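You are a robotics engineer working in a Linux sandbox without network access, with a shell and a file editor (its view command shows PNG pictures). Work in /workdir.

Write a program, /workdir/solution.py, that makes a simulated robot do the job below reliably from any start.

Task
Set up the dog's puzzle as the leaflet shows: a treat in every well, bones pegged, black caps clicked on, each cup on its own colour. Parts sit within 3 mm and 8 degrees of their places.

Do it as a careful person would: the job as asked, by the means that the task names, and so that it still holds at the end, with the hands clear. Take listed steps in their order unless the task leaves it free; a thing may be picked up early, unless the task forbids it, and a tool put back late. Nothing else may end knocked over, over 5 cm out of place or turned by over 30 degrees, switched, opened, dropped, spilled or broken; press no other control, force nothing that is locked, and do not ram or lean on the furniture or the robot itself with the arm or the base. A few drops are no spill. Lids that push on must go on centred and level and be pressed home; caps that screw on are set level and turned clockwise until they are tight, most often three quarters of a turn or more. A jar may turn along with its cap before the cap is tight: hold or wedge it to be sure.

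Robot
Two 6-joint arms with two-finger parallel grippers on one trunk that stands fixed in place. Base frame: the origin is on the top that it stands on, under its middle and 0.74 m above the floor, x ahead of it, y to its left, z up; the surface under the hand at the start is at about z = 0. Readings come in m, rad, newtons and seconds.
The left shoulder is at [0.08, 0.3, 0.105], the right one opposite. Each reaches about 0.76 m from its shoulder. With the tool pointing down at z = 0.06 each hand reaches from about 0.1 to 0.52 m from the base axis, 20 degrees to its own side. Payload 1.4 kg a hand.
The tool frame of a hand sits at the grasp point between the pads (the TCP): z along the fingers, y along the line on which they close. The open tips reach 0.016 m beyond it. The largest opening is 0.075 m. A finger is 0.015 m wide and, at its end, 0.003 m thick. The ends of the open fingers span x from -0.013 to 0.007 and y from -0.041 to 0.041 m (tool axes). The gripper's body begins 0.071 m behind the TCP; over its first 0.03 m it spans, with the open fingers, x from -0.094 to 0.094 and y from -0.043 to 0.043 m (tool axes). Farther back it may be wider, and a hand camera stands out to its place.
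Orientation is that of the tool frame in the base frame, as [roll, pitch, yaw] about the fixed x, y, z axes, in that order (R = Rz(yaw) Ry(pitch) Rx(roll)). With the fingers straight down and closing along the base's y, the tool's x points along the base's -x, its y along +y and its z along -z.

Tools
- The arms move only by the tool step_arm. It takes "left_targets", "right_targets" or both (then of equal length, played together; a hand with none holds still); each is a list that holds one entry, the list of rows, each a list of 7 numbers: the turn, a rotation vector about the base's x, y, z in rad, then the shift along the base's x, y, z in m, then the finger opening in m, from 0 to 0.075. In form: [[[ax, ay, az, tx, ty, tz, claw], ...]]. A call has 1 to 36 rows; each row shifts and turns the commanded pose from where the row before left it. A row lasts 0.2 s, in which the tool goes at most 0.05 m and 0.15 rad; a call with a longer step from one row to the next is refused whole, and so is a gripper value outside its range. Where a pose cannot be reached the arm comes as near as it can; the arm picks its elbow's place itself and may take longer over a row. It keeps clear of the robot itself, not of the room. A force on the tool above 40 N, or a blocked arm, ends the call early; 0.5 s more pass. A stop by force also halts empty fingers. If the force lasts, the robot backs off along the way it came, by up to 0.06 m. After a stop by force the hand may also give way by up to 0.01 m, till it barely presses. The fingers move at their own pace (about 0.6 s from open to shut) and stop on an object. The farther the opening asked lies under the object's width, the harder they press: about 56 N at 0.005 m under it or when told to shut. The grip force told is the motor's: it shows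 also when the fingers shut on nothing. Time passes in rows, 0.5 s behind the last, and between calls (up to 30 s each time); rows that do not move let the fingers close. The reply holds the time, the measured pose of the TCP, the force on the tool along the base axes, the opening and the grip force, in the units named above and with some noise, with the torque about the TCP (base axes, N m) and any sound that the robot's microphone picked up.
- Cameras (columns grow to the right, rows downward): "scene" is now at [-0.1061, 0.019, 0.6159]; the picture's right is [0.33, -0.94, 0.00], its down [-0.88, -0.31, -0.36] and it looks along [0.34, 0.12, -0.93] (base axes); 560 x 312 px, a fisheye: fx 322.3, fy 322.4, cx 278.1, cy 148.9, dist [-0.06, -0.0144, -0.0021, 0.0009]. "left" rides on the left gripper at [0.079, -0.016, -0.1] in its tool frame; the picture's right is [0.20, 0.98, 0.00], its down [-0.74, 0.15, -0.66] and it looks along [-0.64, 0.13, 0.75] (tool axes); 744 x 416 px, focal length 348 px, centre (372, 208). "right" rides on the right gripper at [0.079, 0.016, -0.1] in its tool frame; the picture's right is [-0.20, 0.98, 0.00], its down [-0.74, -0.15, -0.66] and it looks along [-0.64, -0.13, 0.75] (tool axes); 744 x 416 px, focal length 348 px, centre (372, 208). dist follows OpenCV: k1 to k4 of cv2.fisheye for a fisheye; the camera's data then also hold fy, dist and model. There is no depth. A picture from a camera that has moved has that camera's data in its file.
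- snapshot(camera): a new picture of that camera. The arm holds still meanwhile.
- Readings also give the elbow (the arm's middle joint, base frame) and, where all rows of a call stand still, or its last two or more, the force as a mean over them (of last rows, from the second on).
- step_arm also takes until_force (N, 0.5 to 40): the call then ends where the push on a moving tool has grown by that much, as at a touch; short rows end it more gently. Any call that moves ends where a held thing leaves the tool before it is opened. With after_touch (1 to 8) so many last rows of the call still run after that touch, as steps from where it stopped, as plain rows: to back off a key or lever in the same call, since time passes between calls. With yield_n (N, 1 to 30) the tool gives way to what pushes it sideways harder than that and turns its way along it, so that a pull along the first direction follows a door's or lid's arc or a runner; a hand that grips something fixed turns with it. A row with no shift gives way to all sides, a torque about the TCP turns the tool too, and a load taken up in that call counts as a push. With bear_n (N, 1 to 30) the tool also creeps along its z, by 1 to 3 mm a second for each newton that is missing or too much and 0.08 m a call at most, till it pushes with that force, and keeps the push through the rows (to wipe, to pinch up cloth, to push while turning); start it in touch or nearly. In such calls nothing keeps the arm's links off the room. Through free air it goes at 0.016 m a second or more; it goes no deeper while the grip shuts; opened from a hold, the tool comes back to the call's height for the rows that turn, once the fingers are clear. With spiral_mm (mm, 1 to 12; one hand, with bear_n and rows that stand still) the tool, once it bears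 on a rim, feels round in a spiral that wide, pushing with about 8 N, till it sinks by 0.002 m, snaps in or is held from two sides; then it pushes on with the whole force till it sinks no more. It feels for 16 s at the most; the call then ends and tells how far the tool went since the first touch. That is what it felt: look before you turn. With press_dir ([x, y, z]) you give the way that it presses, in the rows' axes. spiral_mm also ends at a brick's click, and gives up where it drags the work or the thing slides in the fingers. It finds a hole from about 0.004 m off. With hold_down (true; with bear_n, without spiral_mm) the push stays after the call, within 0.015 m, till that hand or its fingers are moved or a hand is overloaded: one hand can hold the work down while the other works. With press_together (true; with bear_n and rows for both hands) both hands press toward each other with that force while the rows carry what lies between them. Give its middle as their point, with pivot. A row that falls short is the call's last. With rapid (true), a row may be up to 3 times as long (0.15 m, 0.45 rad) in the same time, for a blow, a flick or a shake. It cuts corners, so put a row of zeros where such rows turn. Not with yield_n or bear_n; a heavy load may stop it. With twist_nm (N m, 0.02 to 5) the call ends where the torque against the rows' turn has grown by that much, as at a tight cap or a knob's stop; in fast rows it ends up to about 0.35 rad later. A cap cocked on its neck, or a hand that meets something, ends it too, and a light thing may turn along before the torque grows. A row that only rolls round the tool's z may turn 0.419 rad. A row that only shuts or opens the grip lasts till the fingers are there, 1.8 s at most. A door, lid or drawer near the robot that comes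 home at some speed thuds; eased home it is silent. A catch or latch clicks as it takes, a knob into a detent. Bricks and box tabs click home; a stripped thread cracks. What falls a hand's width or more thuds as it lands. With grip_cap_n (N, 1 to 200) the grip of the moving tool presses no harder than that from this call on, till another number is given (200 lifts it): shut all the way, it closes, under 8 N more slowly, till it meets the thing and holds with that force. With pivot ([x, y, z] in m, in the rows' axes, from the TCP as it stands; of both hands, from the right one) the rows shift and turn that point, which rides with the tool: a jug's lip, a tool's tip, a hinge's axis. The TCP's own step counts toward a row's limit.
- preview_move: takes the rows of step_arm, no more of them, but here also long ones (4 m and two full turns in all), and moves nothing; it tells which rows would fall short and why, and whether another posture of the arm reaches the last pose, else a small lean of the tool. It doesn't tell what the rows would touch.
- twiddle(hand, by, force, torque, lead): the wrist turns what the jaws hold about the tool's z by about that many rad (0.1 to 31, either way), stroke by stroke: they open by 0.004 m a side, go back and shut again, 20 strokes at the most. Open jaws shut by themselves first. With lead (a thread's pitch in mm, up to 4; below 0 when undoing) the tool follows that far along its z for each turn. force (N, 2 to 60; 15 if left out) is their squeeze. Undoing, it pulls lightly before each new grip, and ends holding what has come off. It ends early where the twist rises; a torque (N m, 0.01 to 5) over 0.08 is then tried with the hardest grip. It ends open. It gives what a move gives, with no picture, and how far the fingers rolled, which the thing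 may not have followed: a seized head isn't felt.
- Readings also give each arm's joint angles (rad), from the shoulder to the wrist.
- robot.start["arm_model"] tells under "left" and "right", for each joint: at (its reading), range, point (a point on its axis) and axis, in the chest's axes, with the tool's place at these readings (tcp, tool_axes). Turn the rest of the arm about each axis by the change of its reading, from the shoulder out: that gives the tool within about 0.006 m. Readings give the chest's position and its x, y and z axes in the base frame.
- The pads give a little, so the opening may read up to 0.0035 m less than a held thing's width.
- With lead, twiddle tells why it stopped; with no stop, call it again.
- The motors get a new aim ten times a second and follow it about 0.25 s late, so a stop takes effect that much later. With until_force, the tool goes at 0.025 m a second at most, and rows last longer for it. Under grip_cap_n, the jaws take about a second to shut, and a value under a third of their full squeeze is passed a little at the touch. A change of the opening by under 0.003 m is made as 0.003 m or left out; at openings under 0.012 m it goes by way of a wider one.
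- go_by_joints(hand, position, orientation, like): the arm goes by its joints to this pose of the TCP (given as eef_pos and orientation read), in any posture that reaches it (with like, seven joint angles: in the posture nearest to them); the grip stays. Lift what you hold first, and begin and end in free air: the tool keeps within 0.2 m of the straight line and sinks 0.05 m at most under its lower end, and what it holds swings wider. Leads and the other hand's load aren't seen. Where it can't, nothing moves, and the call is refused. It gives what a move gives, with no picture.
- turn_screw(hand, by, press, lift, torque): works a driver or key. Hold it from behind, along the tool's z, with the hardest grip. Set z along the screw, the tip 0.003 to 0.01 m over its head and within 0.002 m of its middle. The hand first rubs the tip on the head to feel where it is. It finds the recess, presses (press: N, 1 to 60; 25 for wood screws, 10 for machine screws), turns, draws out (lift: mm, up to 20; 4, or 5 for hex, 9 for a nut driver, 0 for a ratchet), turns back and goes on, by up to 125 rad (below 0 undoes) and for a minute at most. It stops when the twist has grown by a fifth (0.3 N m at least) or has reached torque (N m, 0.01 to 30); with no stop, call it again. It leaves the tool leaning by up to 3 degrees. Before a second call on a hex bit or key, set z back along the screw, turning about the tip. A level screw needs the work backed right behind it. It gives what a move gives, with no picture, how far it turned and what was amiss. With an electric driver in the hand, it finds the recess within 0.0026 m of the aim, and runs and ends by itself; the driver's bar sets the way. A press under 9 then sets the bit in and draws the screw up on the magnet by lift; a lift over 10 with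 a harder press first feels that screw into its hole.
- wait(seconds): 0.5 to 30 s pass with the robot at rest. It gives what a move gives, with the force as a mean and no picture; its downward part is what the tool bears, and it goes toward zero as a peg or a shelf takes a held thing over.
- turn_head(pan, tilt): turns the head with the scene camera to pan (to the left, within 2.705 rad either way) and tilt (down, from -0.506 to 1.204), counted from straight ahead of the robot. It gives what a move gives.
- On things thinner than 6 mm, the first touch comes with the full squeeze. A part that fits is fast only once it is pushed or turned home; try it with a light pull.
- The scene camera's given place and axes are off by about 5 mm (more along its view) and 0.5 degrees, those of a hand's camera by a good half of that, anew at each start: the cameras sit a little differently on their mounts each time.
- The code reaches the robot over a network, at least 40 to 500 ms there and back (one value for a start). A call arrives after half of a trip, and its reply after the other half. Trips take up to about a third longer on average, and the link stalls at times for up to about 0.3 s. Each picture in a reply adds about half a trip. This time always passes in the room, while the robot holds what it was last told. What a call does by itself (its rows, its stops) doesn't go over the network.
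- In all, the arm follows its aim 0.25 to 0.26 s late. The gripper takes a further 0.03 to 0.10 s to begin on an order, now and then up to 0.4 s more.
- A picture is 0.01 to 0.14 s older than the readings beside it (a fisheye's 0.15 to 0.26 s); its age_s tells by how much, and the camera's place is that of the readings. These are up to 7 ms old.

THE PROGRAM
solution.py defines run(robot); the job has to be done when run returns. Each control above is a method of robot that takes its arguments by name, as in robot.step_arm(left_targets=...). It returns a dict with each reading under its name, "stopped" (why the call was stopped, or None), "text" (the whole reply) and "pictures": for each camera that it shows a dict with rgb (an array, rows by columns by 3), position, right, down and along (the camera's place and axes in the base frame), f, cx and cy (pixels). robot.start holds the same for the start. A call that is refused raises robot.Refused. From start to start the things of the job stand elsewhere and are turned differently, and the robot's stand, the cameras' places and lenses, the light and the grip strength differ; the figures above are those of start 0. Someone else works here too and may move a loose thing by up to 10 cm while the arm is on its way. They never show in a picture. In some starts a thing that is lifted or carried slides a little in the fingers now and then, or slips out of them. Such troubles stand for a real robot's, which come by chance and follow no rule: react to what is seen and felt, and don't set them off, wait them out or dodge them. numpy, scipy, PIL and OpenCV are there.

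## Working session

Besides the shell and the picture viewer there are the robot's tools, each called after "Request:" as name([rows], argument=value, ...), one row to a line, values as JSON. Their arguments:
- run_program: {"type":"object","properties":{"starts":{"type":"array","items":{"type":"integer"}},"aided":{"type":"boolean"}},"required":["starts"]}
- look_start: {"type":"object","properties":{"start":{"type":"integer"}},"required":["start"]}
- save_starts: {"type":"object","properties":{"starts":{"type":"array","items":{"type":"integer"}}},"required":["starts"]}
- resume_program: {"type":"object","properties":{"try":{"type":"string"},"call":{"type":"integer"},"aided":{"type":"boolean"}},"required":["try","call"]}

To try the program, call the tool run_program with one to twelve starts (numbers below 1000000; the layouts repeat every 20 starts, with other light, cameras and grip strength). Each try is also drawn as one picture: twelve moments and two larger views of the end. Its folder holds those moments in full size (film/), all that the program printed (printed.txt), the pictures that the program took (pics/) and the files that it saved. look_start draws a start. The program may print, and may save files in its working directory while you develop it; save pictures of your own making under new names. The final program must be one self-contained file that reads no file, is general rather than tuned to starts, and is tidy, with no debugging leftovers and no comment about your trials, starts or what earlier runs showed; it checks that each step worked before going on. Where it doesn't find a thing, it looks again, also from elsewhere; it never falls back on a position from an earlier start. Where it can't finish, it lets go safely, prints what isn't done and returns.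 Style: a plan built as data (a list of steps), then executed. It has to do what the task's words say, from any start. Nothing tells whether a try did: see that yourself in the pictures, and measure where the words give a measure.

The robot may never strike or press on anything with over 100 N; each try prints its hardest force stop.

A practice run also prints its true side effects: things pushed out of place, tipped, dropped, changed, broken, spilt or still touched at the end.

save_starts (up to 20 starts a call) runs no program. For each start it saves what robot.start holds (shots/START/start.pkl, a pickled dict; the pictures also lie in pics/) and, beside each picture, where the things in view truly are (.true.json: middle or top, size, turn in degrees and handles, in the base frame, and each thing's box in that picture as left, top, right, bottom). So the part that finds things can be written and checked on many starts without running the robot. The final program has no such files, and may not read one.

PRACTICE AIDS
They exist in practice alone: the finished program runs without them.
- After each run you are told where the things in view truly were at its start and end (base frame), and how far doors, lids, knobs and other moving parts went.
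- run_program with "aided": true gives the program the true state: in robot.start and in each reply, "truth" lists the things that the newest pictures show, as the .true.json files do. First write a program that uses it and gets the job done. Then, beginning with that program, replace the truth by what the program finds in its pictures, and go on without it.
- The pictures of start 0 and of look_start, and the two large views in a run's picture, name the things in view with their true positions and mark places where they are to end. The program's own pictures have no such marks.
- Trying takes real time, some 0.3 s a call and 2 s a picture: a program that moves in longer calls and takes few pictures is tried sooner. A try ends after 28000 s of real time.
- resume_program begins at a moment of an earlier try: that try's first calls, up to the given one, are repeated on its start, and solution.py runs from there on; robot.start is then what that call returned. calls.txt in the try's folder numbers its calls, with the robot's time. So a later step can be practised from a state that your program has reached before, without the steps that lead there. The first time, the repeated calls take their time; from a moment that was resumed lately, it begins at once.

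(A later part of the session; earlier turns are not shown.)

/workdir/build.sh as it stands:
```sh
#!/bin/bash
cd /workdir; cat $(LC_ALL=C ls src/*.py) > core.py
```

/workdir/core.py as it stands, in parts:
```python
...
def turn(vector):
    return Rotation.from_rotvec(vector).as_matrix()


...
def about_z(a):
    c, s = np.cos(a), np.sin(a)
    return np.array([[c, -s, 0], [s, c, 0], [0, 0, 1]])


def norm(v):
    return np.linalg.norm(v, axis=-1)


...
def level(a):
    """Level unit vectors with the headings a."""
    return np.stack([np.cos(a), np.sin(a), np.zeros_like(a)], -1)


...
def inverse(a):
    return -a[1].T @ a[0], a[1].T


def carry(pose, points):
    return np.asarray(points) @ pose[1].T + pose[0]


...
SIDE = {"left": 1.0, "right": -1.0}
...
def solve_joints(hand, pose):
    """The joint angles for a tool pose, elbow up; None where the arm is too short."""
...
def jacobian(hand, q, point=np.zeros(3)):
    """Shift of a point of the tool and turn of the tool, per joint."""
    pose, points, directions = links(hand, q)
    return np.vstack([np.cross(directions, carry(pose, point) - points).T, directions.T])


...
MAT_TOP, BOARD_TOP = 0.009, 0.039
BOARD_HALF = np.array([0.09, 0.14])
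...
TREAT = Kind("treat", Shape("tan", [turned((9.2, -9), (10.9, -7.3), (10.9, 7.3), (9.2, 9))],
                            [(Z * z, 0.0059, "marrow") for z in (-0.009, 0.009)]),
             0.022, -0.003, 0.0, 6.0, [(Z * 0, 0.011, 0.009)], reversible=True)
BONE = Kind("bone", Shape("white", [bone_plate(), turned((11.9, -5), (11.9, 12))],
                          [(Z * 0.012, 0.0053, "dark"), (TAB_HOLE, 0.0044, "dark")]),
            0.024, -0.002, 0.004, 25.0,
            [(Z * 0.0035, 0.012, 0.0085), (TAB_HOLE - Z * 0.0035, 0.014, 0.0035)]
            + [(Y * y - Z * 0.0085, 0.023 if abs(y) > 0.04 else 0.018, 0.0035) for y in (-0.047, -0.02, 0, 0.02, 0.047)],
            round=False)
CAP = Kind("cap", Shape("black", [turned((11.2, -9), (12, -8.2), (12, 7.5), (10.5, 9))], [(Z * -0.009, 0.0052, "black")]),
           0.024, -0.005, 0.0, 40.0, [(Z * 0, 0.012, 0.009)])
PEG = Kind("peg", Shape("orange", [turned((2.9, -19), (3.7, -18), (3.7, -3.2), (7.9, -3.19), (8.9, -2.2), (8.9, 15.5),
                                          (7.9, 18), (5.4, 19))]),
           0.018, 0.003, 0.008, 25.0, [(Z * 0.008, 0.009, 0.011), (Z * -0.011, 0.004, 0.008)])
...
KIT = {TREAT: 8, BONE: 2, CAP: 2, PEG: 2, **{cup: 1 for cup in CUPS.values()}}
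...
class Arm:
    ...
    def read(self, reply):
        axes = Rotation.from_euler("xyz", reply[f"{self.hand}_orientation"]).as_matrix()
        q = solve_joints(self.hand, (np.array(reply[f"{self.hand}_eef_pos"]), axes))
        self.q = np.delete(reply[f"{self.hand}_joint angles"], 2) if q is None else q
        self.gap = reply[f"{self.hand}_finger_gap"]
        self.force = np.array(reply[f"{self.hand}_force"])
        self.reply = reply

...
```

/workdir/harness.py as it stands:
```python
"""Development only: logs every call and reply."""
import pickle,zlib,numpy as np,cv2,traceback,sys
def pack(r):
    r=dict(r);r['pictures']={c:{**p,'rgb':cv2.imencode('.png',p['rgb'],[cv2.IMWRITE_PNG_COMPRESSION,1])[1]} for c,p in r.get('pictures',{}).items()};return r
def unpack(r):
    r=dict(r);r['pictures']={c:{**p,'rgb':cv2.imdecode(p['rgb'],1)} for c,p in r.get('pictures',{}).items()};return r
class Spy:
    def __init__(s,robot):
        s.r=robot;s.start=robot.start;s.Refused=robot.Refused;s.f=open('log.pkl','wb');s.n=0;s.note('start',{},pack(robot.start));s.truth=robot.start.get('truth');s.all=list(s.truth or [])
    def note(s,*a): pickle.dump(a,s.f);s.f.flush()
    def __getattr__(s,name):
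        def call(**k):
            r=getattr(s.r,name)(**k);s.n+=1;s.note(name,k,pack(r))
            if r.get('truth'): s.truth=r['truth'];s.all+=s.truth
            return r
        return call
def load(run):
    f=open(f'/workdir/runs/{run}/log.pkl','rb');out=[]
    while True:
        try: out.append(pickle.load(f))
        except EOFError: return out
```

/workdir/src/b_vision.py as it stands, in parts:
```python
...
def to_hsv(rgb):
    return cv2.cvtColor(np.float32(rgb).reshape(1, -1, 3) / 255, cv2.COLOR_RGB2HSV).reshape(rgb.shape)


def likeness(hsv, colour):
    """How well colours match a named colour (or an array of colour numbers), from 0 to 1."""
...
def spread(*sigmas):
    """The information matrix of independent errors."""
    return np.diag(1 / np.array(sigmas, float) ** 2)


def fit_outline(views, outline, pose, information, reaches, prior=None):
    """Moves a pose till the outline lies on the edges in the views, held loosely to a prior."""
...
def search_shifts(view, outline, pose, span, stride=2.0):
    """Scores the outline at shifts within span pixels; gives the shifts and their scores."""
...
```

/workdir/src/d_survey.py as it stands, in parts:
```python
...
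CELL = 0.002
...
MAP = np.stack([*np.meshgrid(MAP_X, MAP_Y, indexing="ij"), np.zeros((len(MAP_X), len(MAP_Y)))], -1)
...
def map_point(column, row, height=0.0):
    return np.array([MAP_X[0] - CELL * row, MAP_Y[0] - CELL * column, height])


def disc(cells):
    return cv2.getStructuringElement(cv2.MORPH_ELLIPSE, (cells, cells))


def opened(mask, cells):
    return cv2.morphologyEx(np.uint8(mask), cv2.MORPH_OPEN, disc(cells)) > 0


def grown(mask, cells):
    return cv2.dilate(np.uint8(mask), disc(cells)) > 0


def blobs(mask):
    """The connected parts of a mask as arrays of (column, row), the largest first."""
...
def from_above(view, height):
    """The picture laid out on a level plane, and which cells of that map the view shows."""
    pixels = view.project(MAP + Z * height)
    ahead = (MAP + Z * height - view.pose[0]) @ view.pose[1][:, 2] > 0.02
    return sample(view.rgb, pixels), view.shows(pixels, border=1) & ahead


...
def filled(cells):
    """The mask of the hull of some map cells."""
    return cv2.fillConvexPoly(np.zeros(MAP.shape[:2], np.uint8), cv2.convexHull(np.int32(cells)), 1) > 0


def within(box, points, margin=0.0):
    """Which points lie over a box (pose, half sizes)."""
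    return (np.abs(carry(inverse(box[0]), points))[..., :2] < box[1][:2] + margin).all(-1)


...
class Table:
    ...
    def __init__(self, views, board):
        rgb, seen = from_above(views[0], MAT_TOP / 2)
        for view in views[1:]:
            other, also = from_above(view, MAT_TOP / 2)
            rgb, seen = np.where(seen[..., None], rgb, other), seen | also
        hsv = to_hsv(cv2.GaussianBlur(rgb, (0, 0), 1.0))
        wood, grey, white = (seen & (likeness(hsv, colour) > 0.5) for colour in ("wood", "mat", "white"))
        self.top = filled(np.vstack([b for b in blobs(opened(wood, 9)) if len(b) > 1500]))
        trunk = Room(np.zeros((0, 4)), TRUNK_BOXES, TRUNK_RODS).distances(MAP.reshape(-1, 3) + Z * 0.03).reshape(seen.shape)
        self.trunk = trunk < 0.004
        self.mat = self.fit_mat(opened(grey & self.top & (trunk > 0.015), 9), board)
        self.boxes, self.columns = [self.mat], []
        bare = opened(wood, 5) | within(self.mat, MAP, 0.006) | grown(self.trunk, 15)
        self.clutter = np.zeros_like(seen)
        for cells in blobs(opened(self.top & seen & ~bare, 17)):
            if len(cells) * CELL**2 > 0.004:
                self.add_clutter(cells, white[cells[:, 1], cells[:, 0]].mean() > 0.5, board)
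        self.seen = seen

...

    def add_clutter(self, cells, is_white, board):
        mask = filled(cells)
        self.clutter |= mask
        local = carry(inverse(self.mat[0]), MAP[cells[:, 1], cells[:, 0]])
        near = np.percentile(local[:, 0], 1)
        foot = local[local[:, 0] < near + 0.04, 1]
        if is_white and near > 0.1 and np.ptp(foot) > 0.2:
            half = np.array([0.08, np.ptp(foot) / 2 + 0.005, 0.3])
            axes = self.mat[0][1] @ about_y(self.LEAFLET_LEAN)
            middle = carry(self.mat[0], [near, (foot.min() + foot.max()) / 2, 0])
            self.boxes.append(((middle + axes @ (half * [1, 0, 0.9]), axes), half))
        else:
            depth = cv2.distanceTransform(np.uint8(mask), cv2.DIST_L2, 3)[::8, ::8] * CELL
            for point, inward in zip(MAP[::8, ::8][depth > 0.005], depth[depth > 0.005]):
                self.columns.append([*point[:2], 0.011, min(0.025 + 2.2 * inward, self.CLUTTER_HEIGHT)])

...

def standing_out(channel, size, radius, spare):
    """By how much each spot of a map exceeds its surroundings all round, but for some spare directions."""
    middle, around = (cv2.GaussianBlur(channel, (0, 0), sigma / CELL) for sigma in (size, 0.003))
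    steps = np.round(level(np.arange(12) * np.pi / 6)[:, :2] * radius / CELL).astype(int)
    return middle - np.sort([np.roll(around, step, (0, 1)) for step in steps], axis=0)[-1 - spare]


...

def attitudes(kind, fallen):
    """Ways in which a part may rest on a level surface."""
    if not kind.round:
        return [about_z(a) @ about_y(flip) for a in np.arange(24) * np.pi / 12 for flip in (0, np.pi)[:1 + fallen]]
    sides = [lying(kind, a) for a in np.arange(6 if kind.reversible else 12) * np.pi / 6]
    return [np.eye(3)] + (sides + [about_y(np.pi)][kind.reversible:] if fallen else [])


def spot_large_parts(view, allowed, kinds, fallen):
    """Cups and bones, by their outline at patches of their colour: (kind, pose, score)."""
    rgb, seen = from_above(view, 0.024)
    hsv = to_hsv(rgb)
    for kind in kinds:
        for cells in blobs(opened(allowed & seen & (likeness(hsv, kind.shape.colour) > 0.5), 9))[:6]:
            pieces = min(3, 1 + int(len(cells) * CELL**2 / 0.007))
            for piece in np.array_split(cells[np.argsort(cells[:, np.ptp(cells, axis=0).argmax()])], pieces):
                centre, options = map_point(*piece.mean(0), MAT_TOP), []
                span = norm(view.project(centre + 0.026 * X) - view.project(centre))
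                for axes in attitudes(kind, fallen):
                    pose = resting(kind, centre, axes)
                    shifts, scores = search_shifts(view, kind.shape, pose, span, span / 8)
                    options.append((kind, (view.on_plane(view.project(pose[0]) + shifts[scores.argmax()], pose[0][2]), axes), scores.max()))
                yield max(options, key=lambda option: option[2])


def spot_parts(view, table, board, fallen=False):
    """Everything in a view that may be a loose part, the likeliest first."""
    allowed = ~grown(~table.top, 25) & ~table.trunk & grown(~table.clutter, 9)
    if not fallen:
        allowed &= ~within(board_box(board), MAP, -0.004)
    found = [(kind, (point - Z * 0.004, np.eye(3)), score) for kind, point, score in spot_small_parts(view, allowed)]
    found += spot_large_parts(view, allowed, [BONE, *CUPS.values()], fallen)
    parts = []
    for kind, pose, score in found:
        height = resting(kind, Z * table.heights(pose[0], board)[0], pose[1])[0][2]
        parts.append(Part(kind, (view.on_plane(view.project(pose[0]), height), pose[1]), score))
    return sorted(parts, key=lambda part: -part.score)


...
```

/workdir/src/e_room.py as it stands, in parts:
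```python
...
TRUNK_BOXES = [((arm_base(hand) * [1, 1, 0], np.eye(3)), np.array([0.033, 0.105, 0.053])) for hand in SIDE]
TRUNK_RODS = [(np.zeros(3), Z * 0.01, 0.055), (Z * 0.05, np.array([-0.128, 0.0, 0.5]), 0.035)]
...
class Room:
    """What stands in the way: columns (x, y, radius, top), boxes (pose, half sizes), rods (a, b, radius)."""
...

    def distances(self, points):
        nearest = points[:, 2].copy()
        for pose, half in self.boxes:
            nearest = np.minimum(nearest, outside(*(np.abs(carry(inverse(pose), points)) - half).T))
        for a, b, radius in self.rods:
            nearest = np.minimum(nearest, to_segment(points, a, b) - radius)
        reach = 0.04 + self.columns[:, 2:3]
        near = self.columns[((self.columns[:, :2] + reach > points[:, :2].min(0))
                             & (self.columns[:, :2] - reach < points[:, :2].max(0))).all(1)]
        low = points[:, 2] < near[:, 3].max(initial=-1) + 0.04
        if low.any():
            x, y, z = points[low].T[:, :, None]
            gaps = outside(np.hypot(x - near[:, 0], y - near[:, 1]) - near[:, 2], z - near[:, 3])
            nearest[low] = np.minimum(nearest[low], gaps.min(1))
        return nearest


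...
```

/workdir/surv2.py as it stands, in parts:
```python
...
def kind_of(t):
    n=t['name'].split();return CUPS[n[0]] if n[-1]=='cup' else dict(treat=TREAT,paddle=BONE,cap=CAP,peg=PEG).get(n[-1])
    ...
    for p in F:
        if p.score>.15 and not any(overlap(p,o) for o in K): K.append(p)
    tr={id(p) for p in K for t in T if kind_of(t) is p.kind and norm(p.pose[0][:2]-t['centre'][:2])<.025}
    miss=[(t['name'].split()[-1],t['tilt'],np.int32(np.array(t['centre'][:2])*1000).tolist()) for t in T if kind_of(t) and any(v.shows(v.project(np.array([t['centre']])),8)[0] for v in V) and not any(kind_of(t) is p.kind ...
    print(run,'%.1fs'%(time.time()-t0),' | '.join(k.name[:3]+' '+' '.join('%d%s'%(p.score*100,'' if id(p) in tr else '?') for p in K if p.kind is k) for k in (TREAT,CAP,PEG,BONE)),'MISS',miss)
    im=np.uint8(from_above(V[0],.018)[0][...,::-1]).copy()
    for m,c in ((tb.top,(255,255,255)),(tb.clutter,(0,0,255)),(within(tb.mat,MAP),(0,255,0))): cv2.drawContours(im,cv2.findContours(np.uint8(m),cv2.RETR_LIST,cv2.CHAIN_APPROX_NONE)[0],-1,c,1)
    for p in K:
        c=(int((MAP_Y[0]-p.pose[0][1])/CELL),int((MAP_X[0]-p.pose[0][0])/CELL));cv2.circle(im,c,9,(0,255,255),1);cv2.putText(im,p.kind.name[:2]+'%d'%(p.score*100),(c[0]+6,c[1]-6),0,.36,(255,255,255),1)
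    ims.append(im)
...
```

View /workdir/v/b.png

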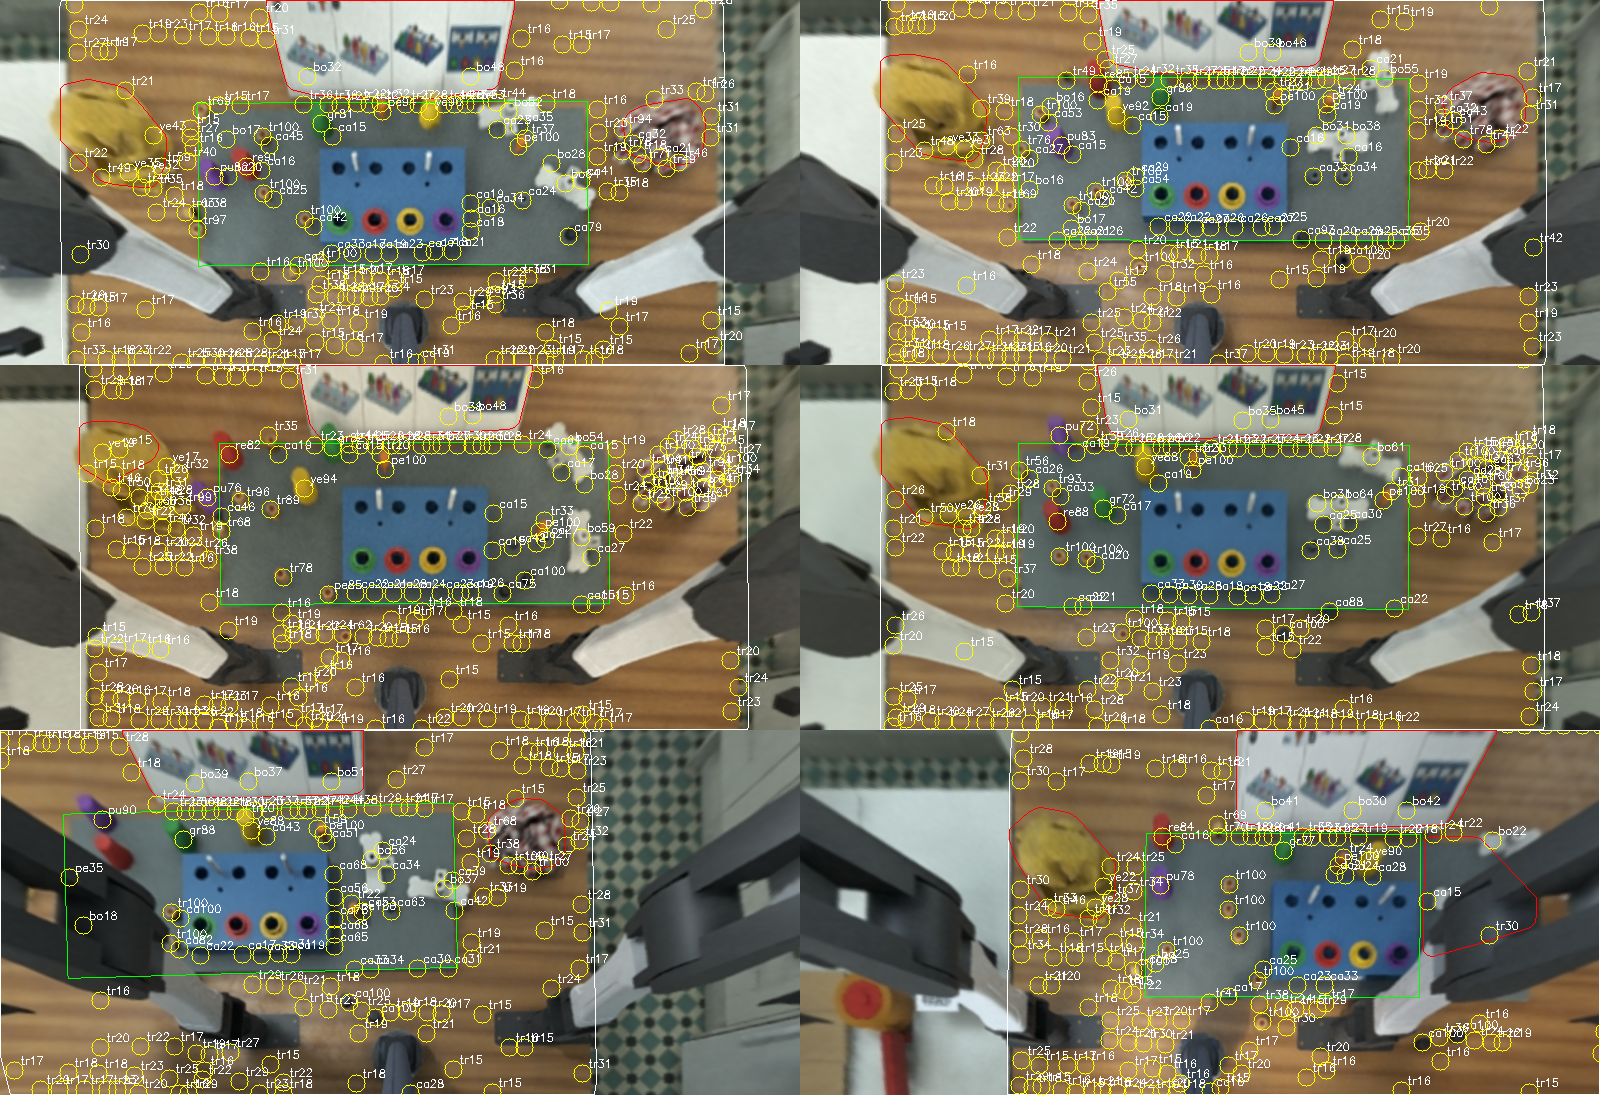

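```bash
cd /workdir && python3 - <<'E'
s=open('src/d_survey.py').read()
a=s.index("        hsv = to_hsv(cv2.GaussianBlur(rgb, (0, 0), 1.0))");b=s.index("    def add_clutter(")
s=s[:a]+'''        hsv = to_hsv(smooth(rgb, 0.002))
        wood, grey, white = (seen & (likeness(hsv, colour) > 0.5) for colour in ("wood", "mat", "white"))
        self.top = filled(np.vstack([b for b in blobs(opened(wood, 9)) if len(b) > 6000]))
        trunk = Room(np.zeros((0, 4)), TRUNK_BOXES, TRUNK_RODS).distances(MAP.reshape(-1, 3) + Z * 0.03, floor=-1)
        self.trunk = trunk.reshape(seen.shape) < 0.004
        self.mat = self.fit_mat(grown(opened(grey, 7), 5) & grown(opened(wood, 5), 5) & ~grown(self.trunk, 15), board)
        light = np.log(hsv[..., 2] + 0.05)
        odd = (np.abs((hsv[..., 0] - np.median(hsv[wood, 0]) + 180) % 360 - 180) > 7.5) | (hsv[..., 1] < 0.16)
        odd |= np.abs(light - smooth(light, 0.008)) > 0.13
        odd &= self.top & seen & ~within(self.mat, MAP, 0.004) & ~grown(self.trunk, 15)
        self.boxes, self.columns, self.clutter = [self.mat], [], np.zeros_like(seen)
        for cells in blobs(opened(smooth(np.float32(odd), 0.007) > 0.5, 19)):
            if len(cells) * CELL**2 > 0.005:
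                self.add_clutter(cells, white[cells[:, 1], cells[:, 0]].mean() > 0.5)

    @staticmethod
    def fit_mat(border, board):
        """The rectangle round the board whose sides pass through most of the border cells."""
        local, options = carry(inverse(board), MAP[border]), []
        for yaw in np.arange(-0.3, 0.3, 0.004):
            sides, votes = [], 0
            for axis, sign in product((0, 1), (-1, 1)):
                counts, bounds = np.histogram(sign * local @ about_z(yaw)[:, axis], np.arange(BOARD_HALF[axis], 0.55, CELL))
                counts = np.convolve(counts, [1, 2, 2, 2, 1], "same")
                sides.append(sign * (bounds[counts.argmax()] + CELL / 2))
                votes += counts.max()
            options.append((votes, yaw, np.reshape(sides, (2, 2))))
        _, yaw, sides = max(options, key=lambda option: option[0])
        axes = board[1] @ about_z(yaw)
        return (board[0] * [1, 1, 0] + axes[:, :2] @ sides.mean(1), axes), np.append(np.ptp(sides, axis=1) / 2, MAT_TOP)

'''+s[b:]
s=s.replace("def add_clutter(self, cells, is_white, board):","def add_clutter(self, cells, is_white):")
s=s.replace('''def opened(''','''def smooth(image, metres):
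    return cv2.GaussianBlur(image, (0, 0), metres / CELL)


def opened(''')
a=s.index("def standing_out(");b=s.index("def attitudes(")
s=s[:a]+'''def standing_out(channel, size, radius, spare=1):
    """By how much each spot of a map exceeds its surroundings all round, but for some spare directions."""
    steps = np.round(level(np.arange(12) * np.pi / 6)[:, :2] * radius / CELL).astype(int)
    around = np.array([np.roll(blurred, step, (0, 1)) for blurred in [smooth(channel, 0.003)] for step in steps])
    return np.maximum(smooth(channel, size) - np.sort(around, axis=0)[-1 - spare], 0)


def spot_small_parts(view, allowed):
    """Treats by their red core or pale body, caps as dark spots, pegs as orange ones: (kind, point, score)."""
    rgb, seen = from_above(view, 0.024)
    red, green, blue = np.log(np.moveaxis(rgb, -1, 0) + 12)
    middle, wide = to_hsv(smooth(rgb, 0.003)), to_hsv(smooth(rgb, 0.006))
    pale = np.minimum(green, green - 2 * (0.4 - red + blue))
    core = standing_out(red - green, 0.002, 0.01) * likeness(wide, "warm")
    body = standing_out(pale, 0.005, 0.023) * likeness(wide, "warm")
    orange = standing_out(red - (green + blue) / 2, 0.005, 0.022, 2) * likeness(middle, "orange")
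    evidence = {TREAT: core / 0.2 + body / 0.5 - np.maximum(orange - 0.3, 0) * 8,
                CAP: standing_out(-np.maximum.reduce([red, green, blue]), 0.005, 0.025) * likeness(middle, "black") / 0.5,
                PEG: orange / 0.45}
    for kind, score in evidence.items():
        peaks = (score >= cv2.dilate(score, disc(15))) & (score > 0.12) & allowed & ~grown(~seen, 7)
        for row, column in np.argwhere(peaks):
            yield kind, map_point(column, row, 0.024), np.tanh(score[row, column])


'''+s[b:]
s=s.replace('''                yield max(options, key=lambda option: option[2])
''','''                for _, pose, _ in sorted(options, key=lambda option: -option[2])[:3]:
                    pose = fit_outline([view], kind.shape, pose, spread(0.01, 0.01, 0.001, 0.01, 0.01, 0.2), (4, 3, 2)).pose
                    options.append((kind, pose, search_shifts(view, kind.shape, pose, 0)[1][0]))
                yield max(options, key=lambda option: option[2])
''')
s=s.replace("found += spot_large_parts(view, allowed, [BONE","found += spot_large_parts(view, allowed & ~table.clutter, [BONE")
s=s.replace("~table.trunk & grown(~table.clutter, 9)","~table.trunk & grown(~table.clutter, 5)")
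open('src/d_survey.py','w').write(s)
s=open('src/e_room.py').read()
s=s.replace("def distances(self, points):\n        nearest = points[:, 2].copy()","def distances(self, points, floor=0.0):\n        nearest = points[:, 2] - floor")
open('src/e_room.py','w').write(s)
s=open('surv2.py').read()
s=s.replace("for p in K if p.kind is k) for k in","for p in [p for p in K if p.kind is k][:KIT[k]+2]) for k in").replace("if p.score>.15 and not any","if p.score>.12 and not any").replace("    for p in K:\n        c=","    for p in [p for k in KIT for p in [p for p in K if p.kind is k][:KIT[k]+2]]:\n        c=")
s=s.replace("k.name[:3]+' '+","").replace("'%.1fs'%(time.time()-t0),","").replace("not any(kind_of(t) is p.kind and norm(p.pose[0][:2]-t['centre'][:2])<.025 for p in K)]","not any(kind_of(t) is p.kind and norm(p.pose[0][:2]-t['centre'][:2])<.025 for p in [p for p in K if p.kind is kind_of(t)][:KIT[kind_of(t)]+2])]")
open('surv2.py','w').write(s)
E
./build.sh;python3 surv2.py 007_start14 010_start1 010_start7 008_start5 006_start6 006_start13 006_start15 0 4 12 17 19
```

```text
007_start14 99 99 98 86 75? 64 60 58 52? 46 | 80 75 47? 44? | 92 81 | 65 61 28? 23? MISS []
010_start1 99 99 99 98 85 74? 60 49 46 32? | 91? 80? 56? 53? | 90 89 | 60 56 29? 28? MISS []
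010_start7 99 98 97 96 87 87? 79? 73 69? 67? | 82? 71? 44? 43? | 92 90 | 59 56 36? 30? MISS [('treat', 32, [262, 371]), ('treat', 0, [499, 253])]
008_start5 99 98 96 80 74? 67? 60? 51? 43 42 | 84 74? 36? 35? | 88 86 | 64 61 31? 28? MISS [('treat', 30, [231, 372]), ('treat', 30, [402, 372])]
006_start6 99 99 96? 94? 65? 65? 64? 63 34? 29? | 86 85 83? 72? |  | 64 53? 39 18? MISS [('peg', 0, [437, 139]), ('peg', 0, [284, 80])]
006_start13 99 99 99 98 98 92? 82 76? 54 52? | 91? 88 60? 59? | 92 88 | 31? 27? 25? 23? MISS [('treat', 90, [467, -35])]
006_start15 99 99 99 94? 86 85 83 44 28? 28? | 93 61? 55? 32? | 88 | 42 32? 20? 16? MISS [('treat', 90, [352, 126])]
0 99 99 99 86 85 65? 28? 20? 20? 18? | 86? 67? 47? 22? | 90 | 19? 19? 17? 15? MISS [('treat', 0, [289, 358]), ('treat', 90, [422, 375]), ('cup', 0, [450, 170]), ('cup', 0, [381, 220]), ('cup', 0, [488, 18]), ('cup', 21, [365, 371]), ('peg', 0, [426, -21]), ('paddle', 0, [370, -280])]
4 98 97 96 91 27? 22? 19? 18? 18? 16? | 88? 55 37? 29? |  | 25? 18? 17? 17? MISS [('treat', 0, [230, 320]), ('treat', 0, [324, 385]), ('treat', 0, [400, 283]), ('cup', 0, [464, 73]), ('paddle', 0, [455, -230]), ('peg', 0, [493, -58]), ('paddle', 0, [370, -230]), ('peg', 0, [297, -311])]
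12 98 95? 89 88 64 20? 20? 16? 14? 14? | 87? 83? 52? 40? |  | 35 20? MISS [('treat', 0, [235, 351]), ('treat', 0, [314, 277]), ('treat', 0, [408, 310]), ('treat', 0, [446, 239]), ('cup', 0, [475, 153]), ('cup', 0, [358, 218]), ('cup', 0, [470, -9]), ('paddle', 0, [470, -262]), ('peg', 0, [450, -107]), ('peg', 0, [305, -290])]
17 98 96 83 69? 54? 27? 20? 19? 18? 17? | 86 79 54? 47? | 90 59 | 58 58 48? 40? MISS [('treat', 0, [318, 323]), ('treat', 0, [231, 290]), ('treat', 0, [329, 389]), ('treat', 0, [305, 276])]
19 99 98 98 97 81 71 40 37? 25? 21? | 76? 56? 49? 46? |  | 29? 23? 22? 22? MISS [('treat', 0, [453, 170]), ('cup', 0, [450, 61]), ('cup', 18, [513, 201]), ('peg', 0, [427, -205]), ('paddle', 0, [370, -330])]
```

View /workdir/v/b.png

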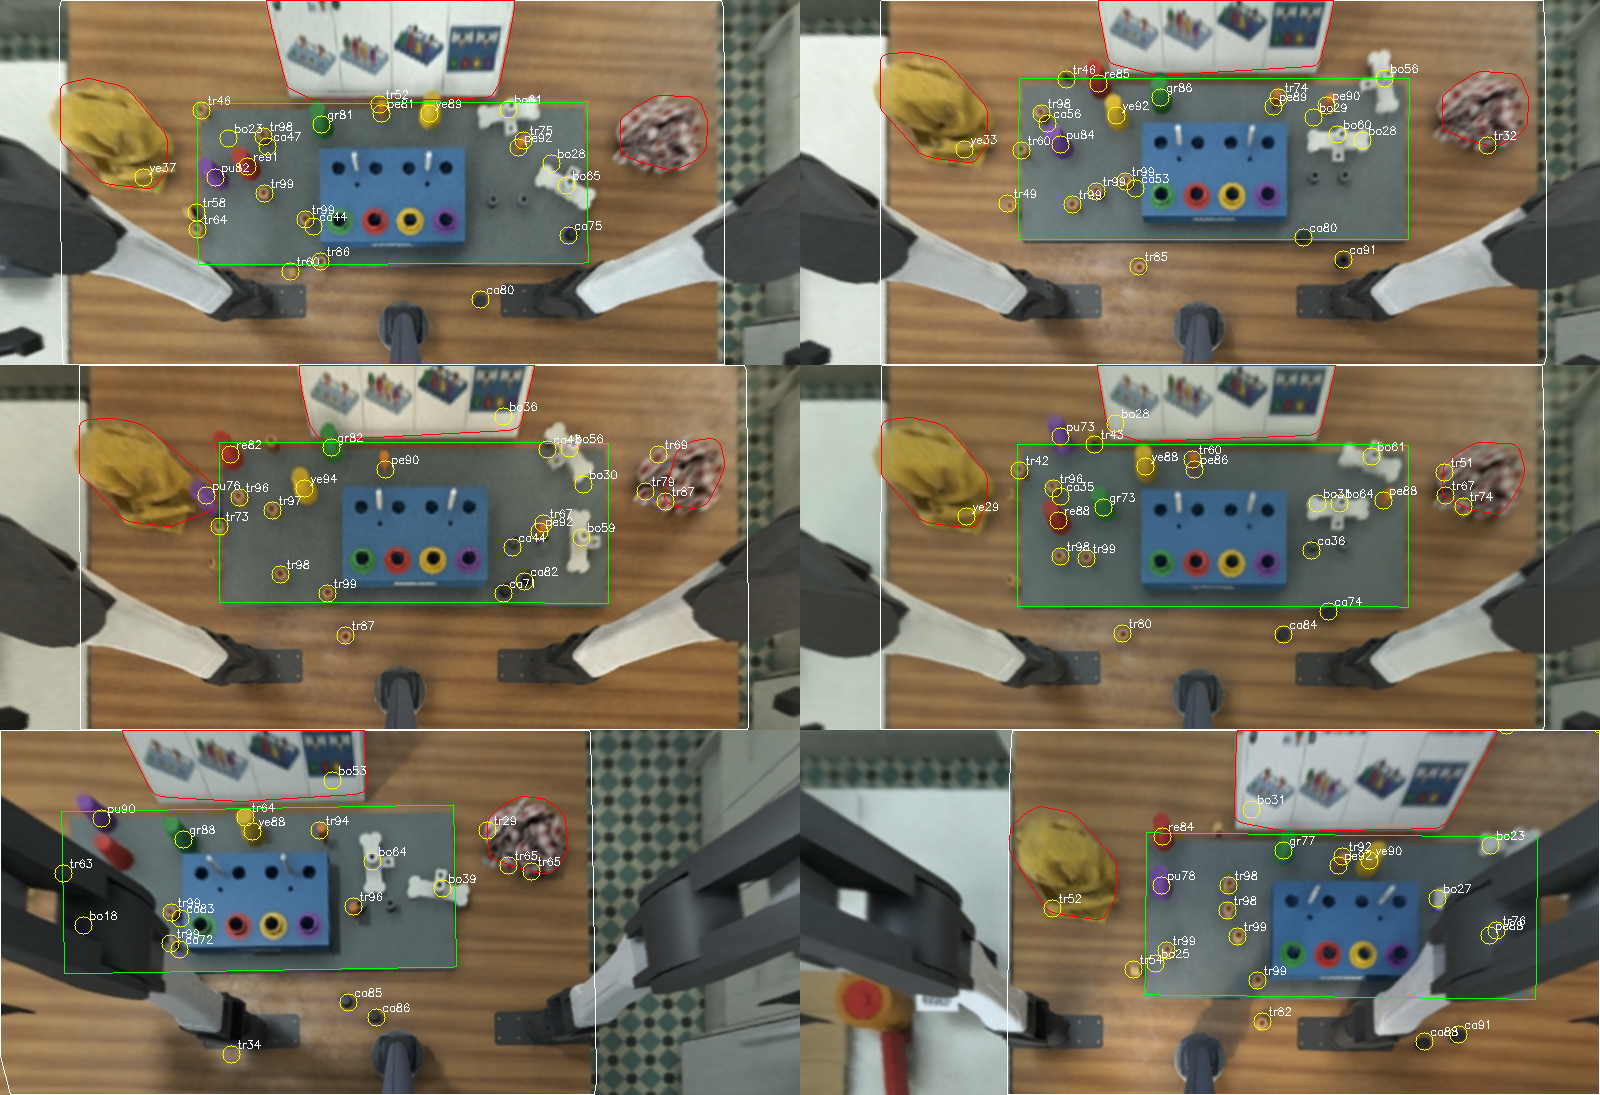

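```bash
cd /workdir && cat > t.py <<'E'
from harness import *
from core import *
np.set_printoptions(precision=3,suppress=True,linewidth=160)
for run in ('007_start14','010_start1'):
  L=load(run)
  for h in SIDE:
    rd=lambda r:(np.array(r[h+'_eef_pos']),Rotation.from_euler('xyz',r[h+'_orientation']).as_matrix())
    cmd=rd(L[0][2]);D=[];T=[]
    for n,k,r in L[1:-1]:
        if h+'_targets' in k:
            for row in k[h+'_targets'][0]: cmd=(cmd[0]+row[3:6],turn(row[:3])@cmd[1])
            if np.any(k[h+'_targets'][0][-1][:6]): continue
            q=solve_joints(h,rd(r));D.append(solve_joints(h,cmd)-q);T.append(jacobian(h,q).T@np.r_[r[h+'_force'],r[h+'_torque']])
    D=np.array(D);T=np.array(T)
    if len(D)<8: continue
    out=[]
    for j in range(6):
        A=np.c_[D[:,j],np.ones(len(D))];x=np.linalg.lstsq(A,T[:,j],rcond=None)[0];out.append([*x,np.std(T[:,j]-A@x),np.std(T[:,j])])
    print(run,h,len(D));print(np.array(out).T)
E
python3 t.py
```

```text
007_start14 left 18
[[-18.953  24.766 -52.606  15.041   3.577  -6.018]
 [  0.08    0.036   0.118   0.351  -0.02    0.025]
 [  0.156   0.265   0.355   0.571   0.085   0.077]
 [  0.196   0.421   0.989   0.609   0.098   0.107]]
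007_start14 right 15
[[-24.42   15.901 -55.659  22.327   2.427  -7.584]
 [  0.013   0.103   0.151   0.398   0.008   0.006]
 [  0.185   0.24    0.246   0.546   0.106   0.082]
 [  0.273   0.327   0.969   0.625   0.114   0.113]]
010_start1 left 15
[[-19.491  22.104 -51.956  10.589   2.059  -3.256]
 [ -0.016   0.045   0.153   0.182  -0.043  -0.035]
 [  0.221   0.168   0.193   0.688   0.135   0.088]
 [  0.252   0.376   1.041   0.702   0.138   0.101]]
```

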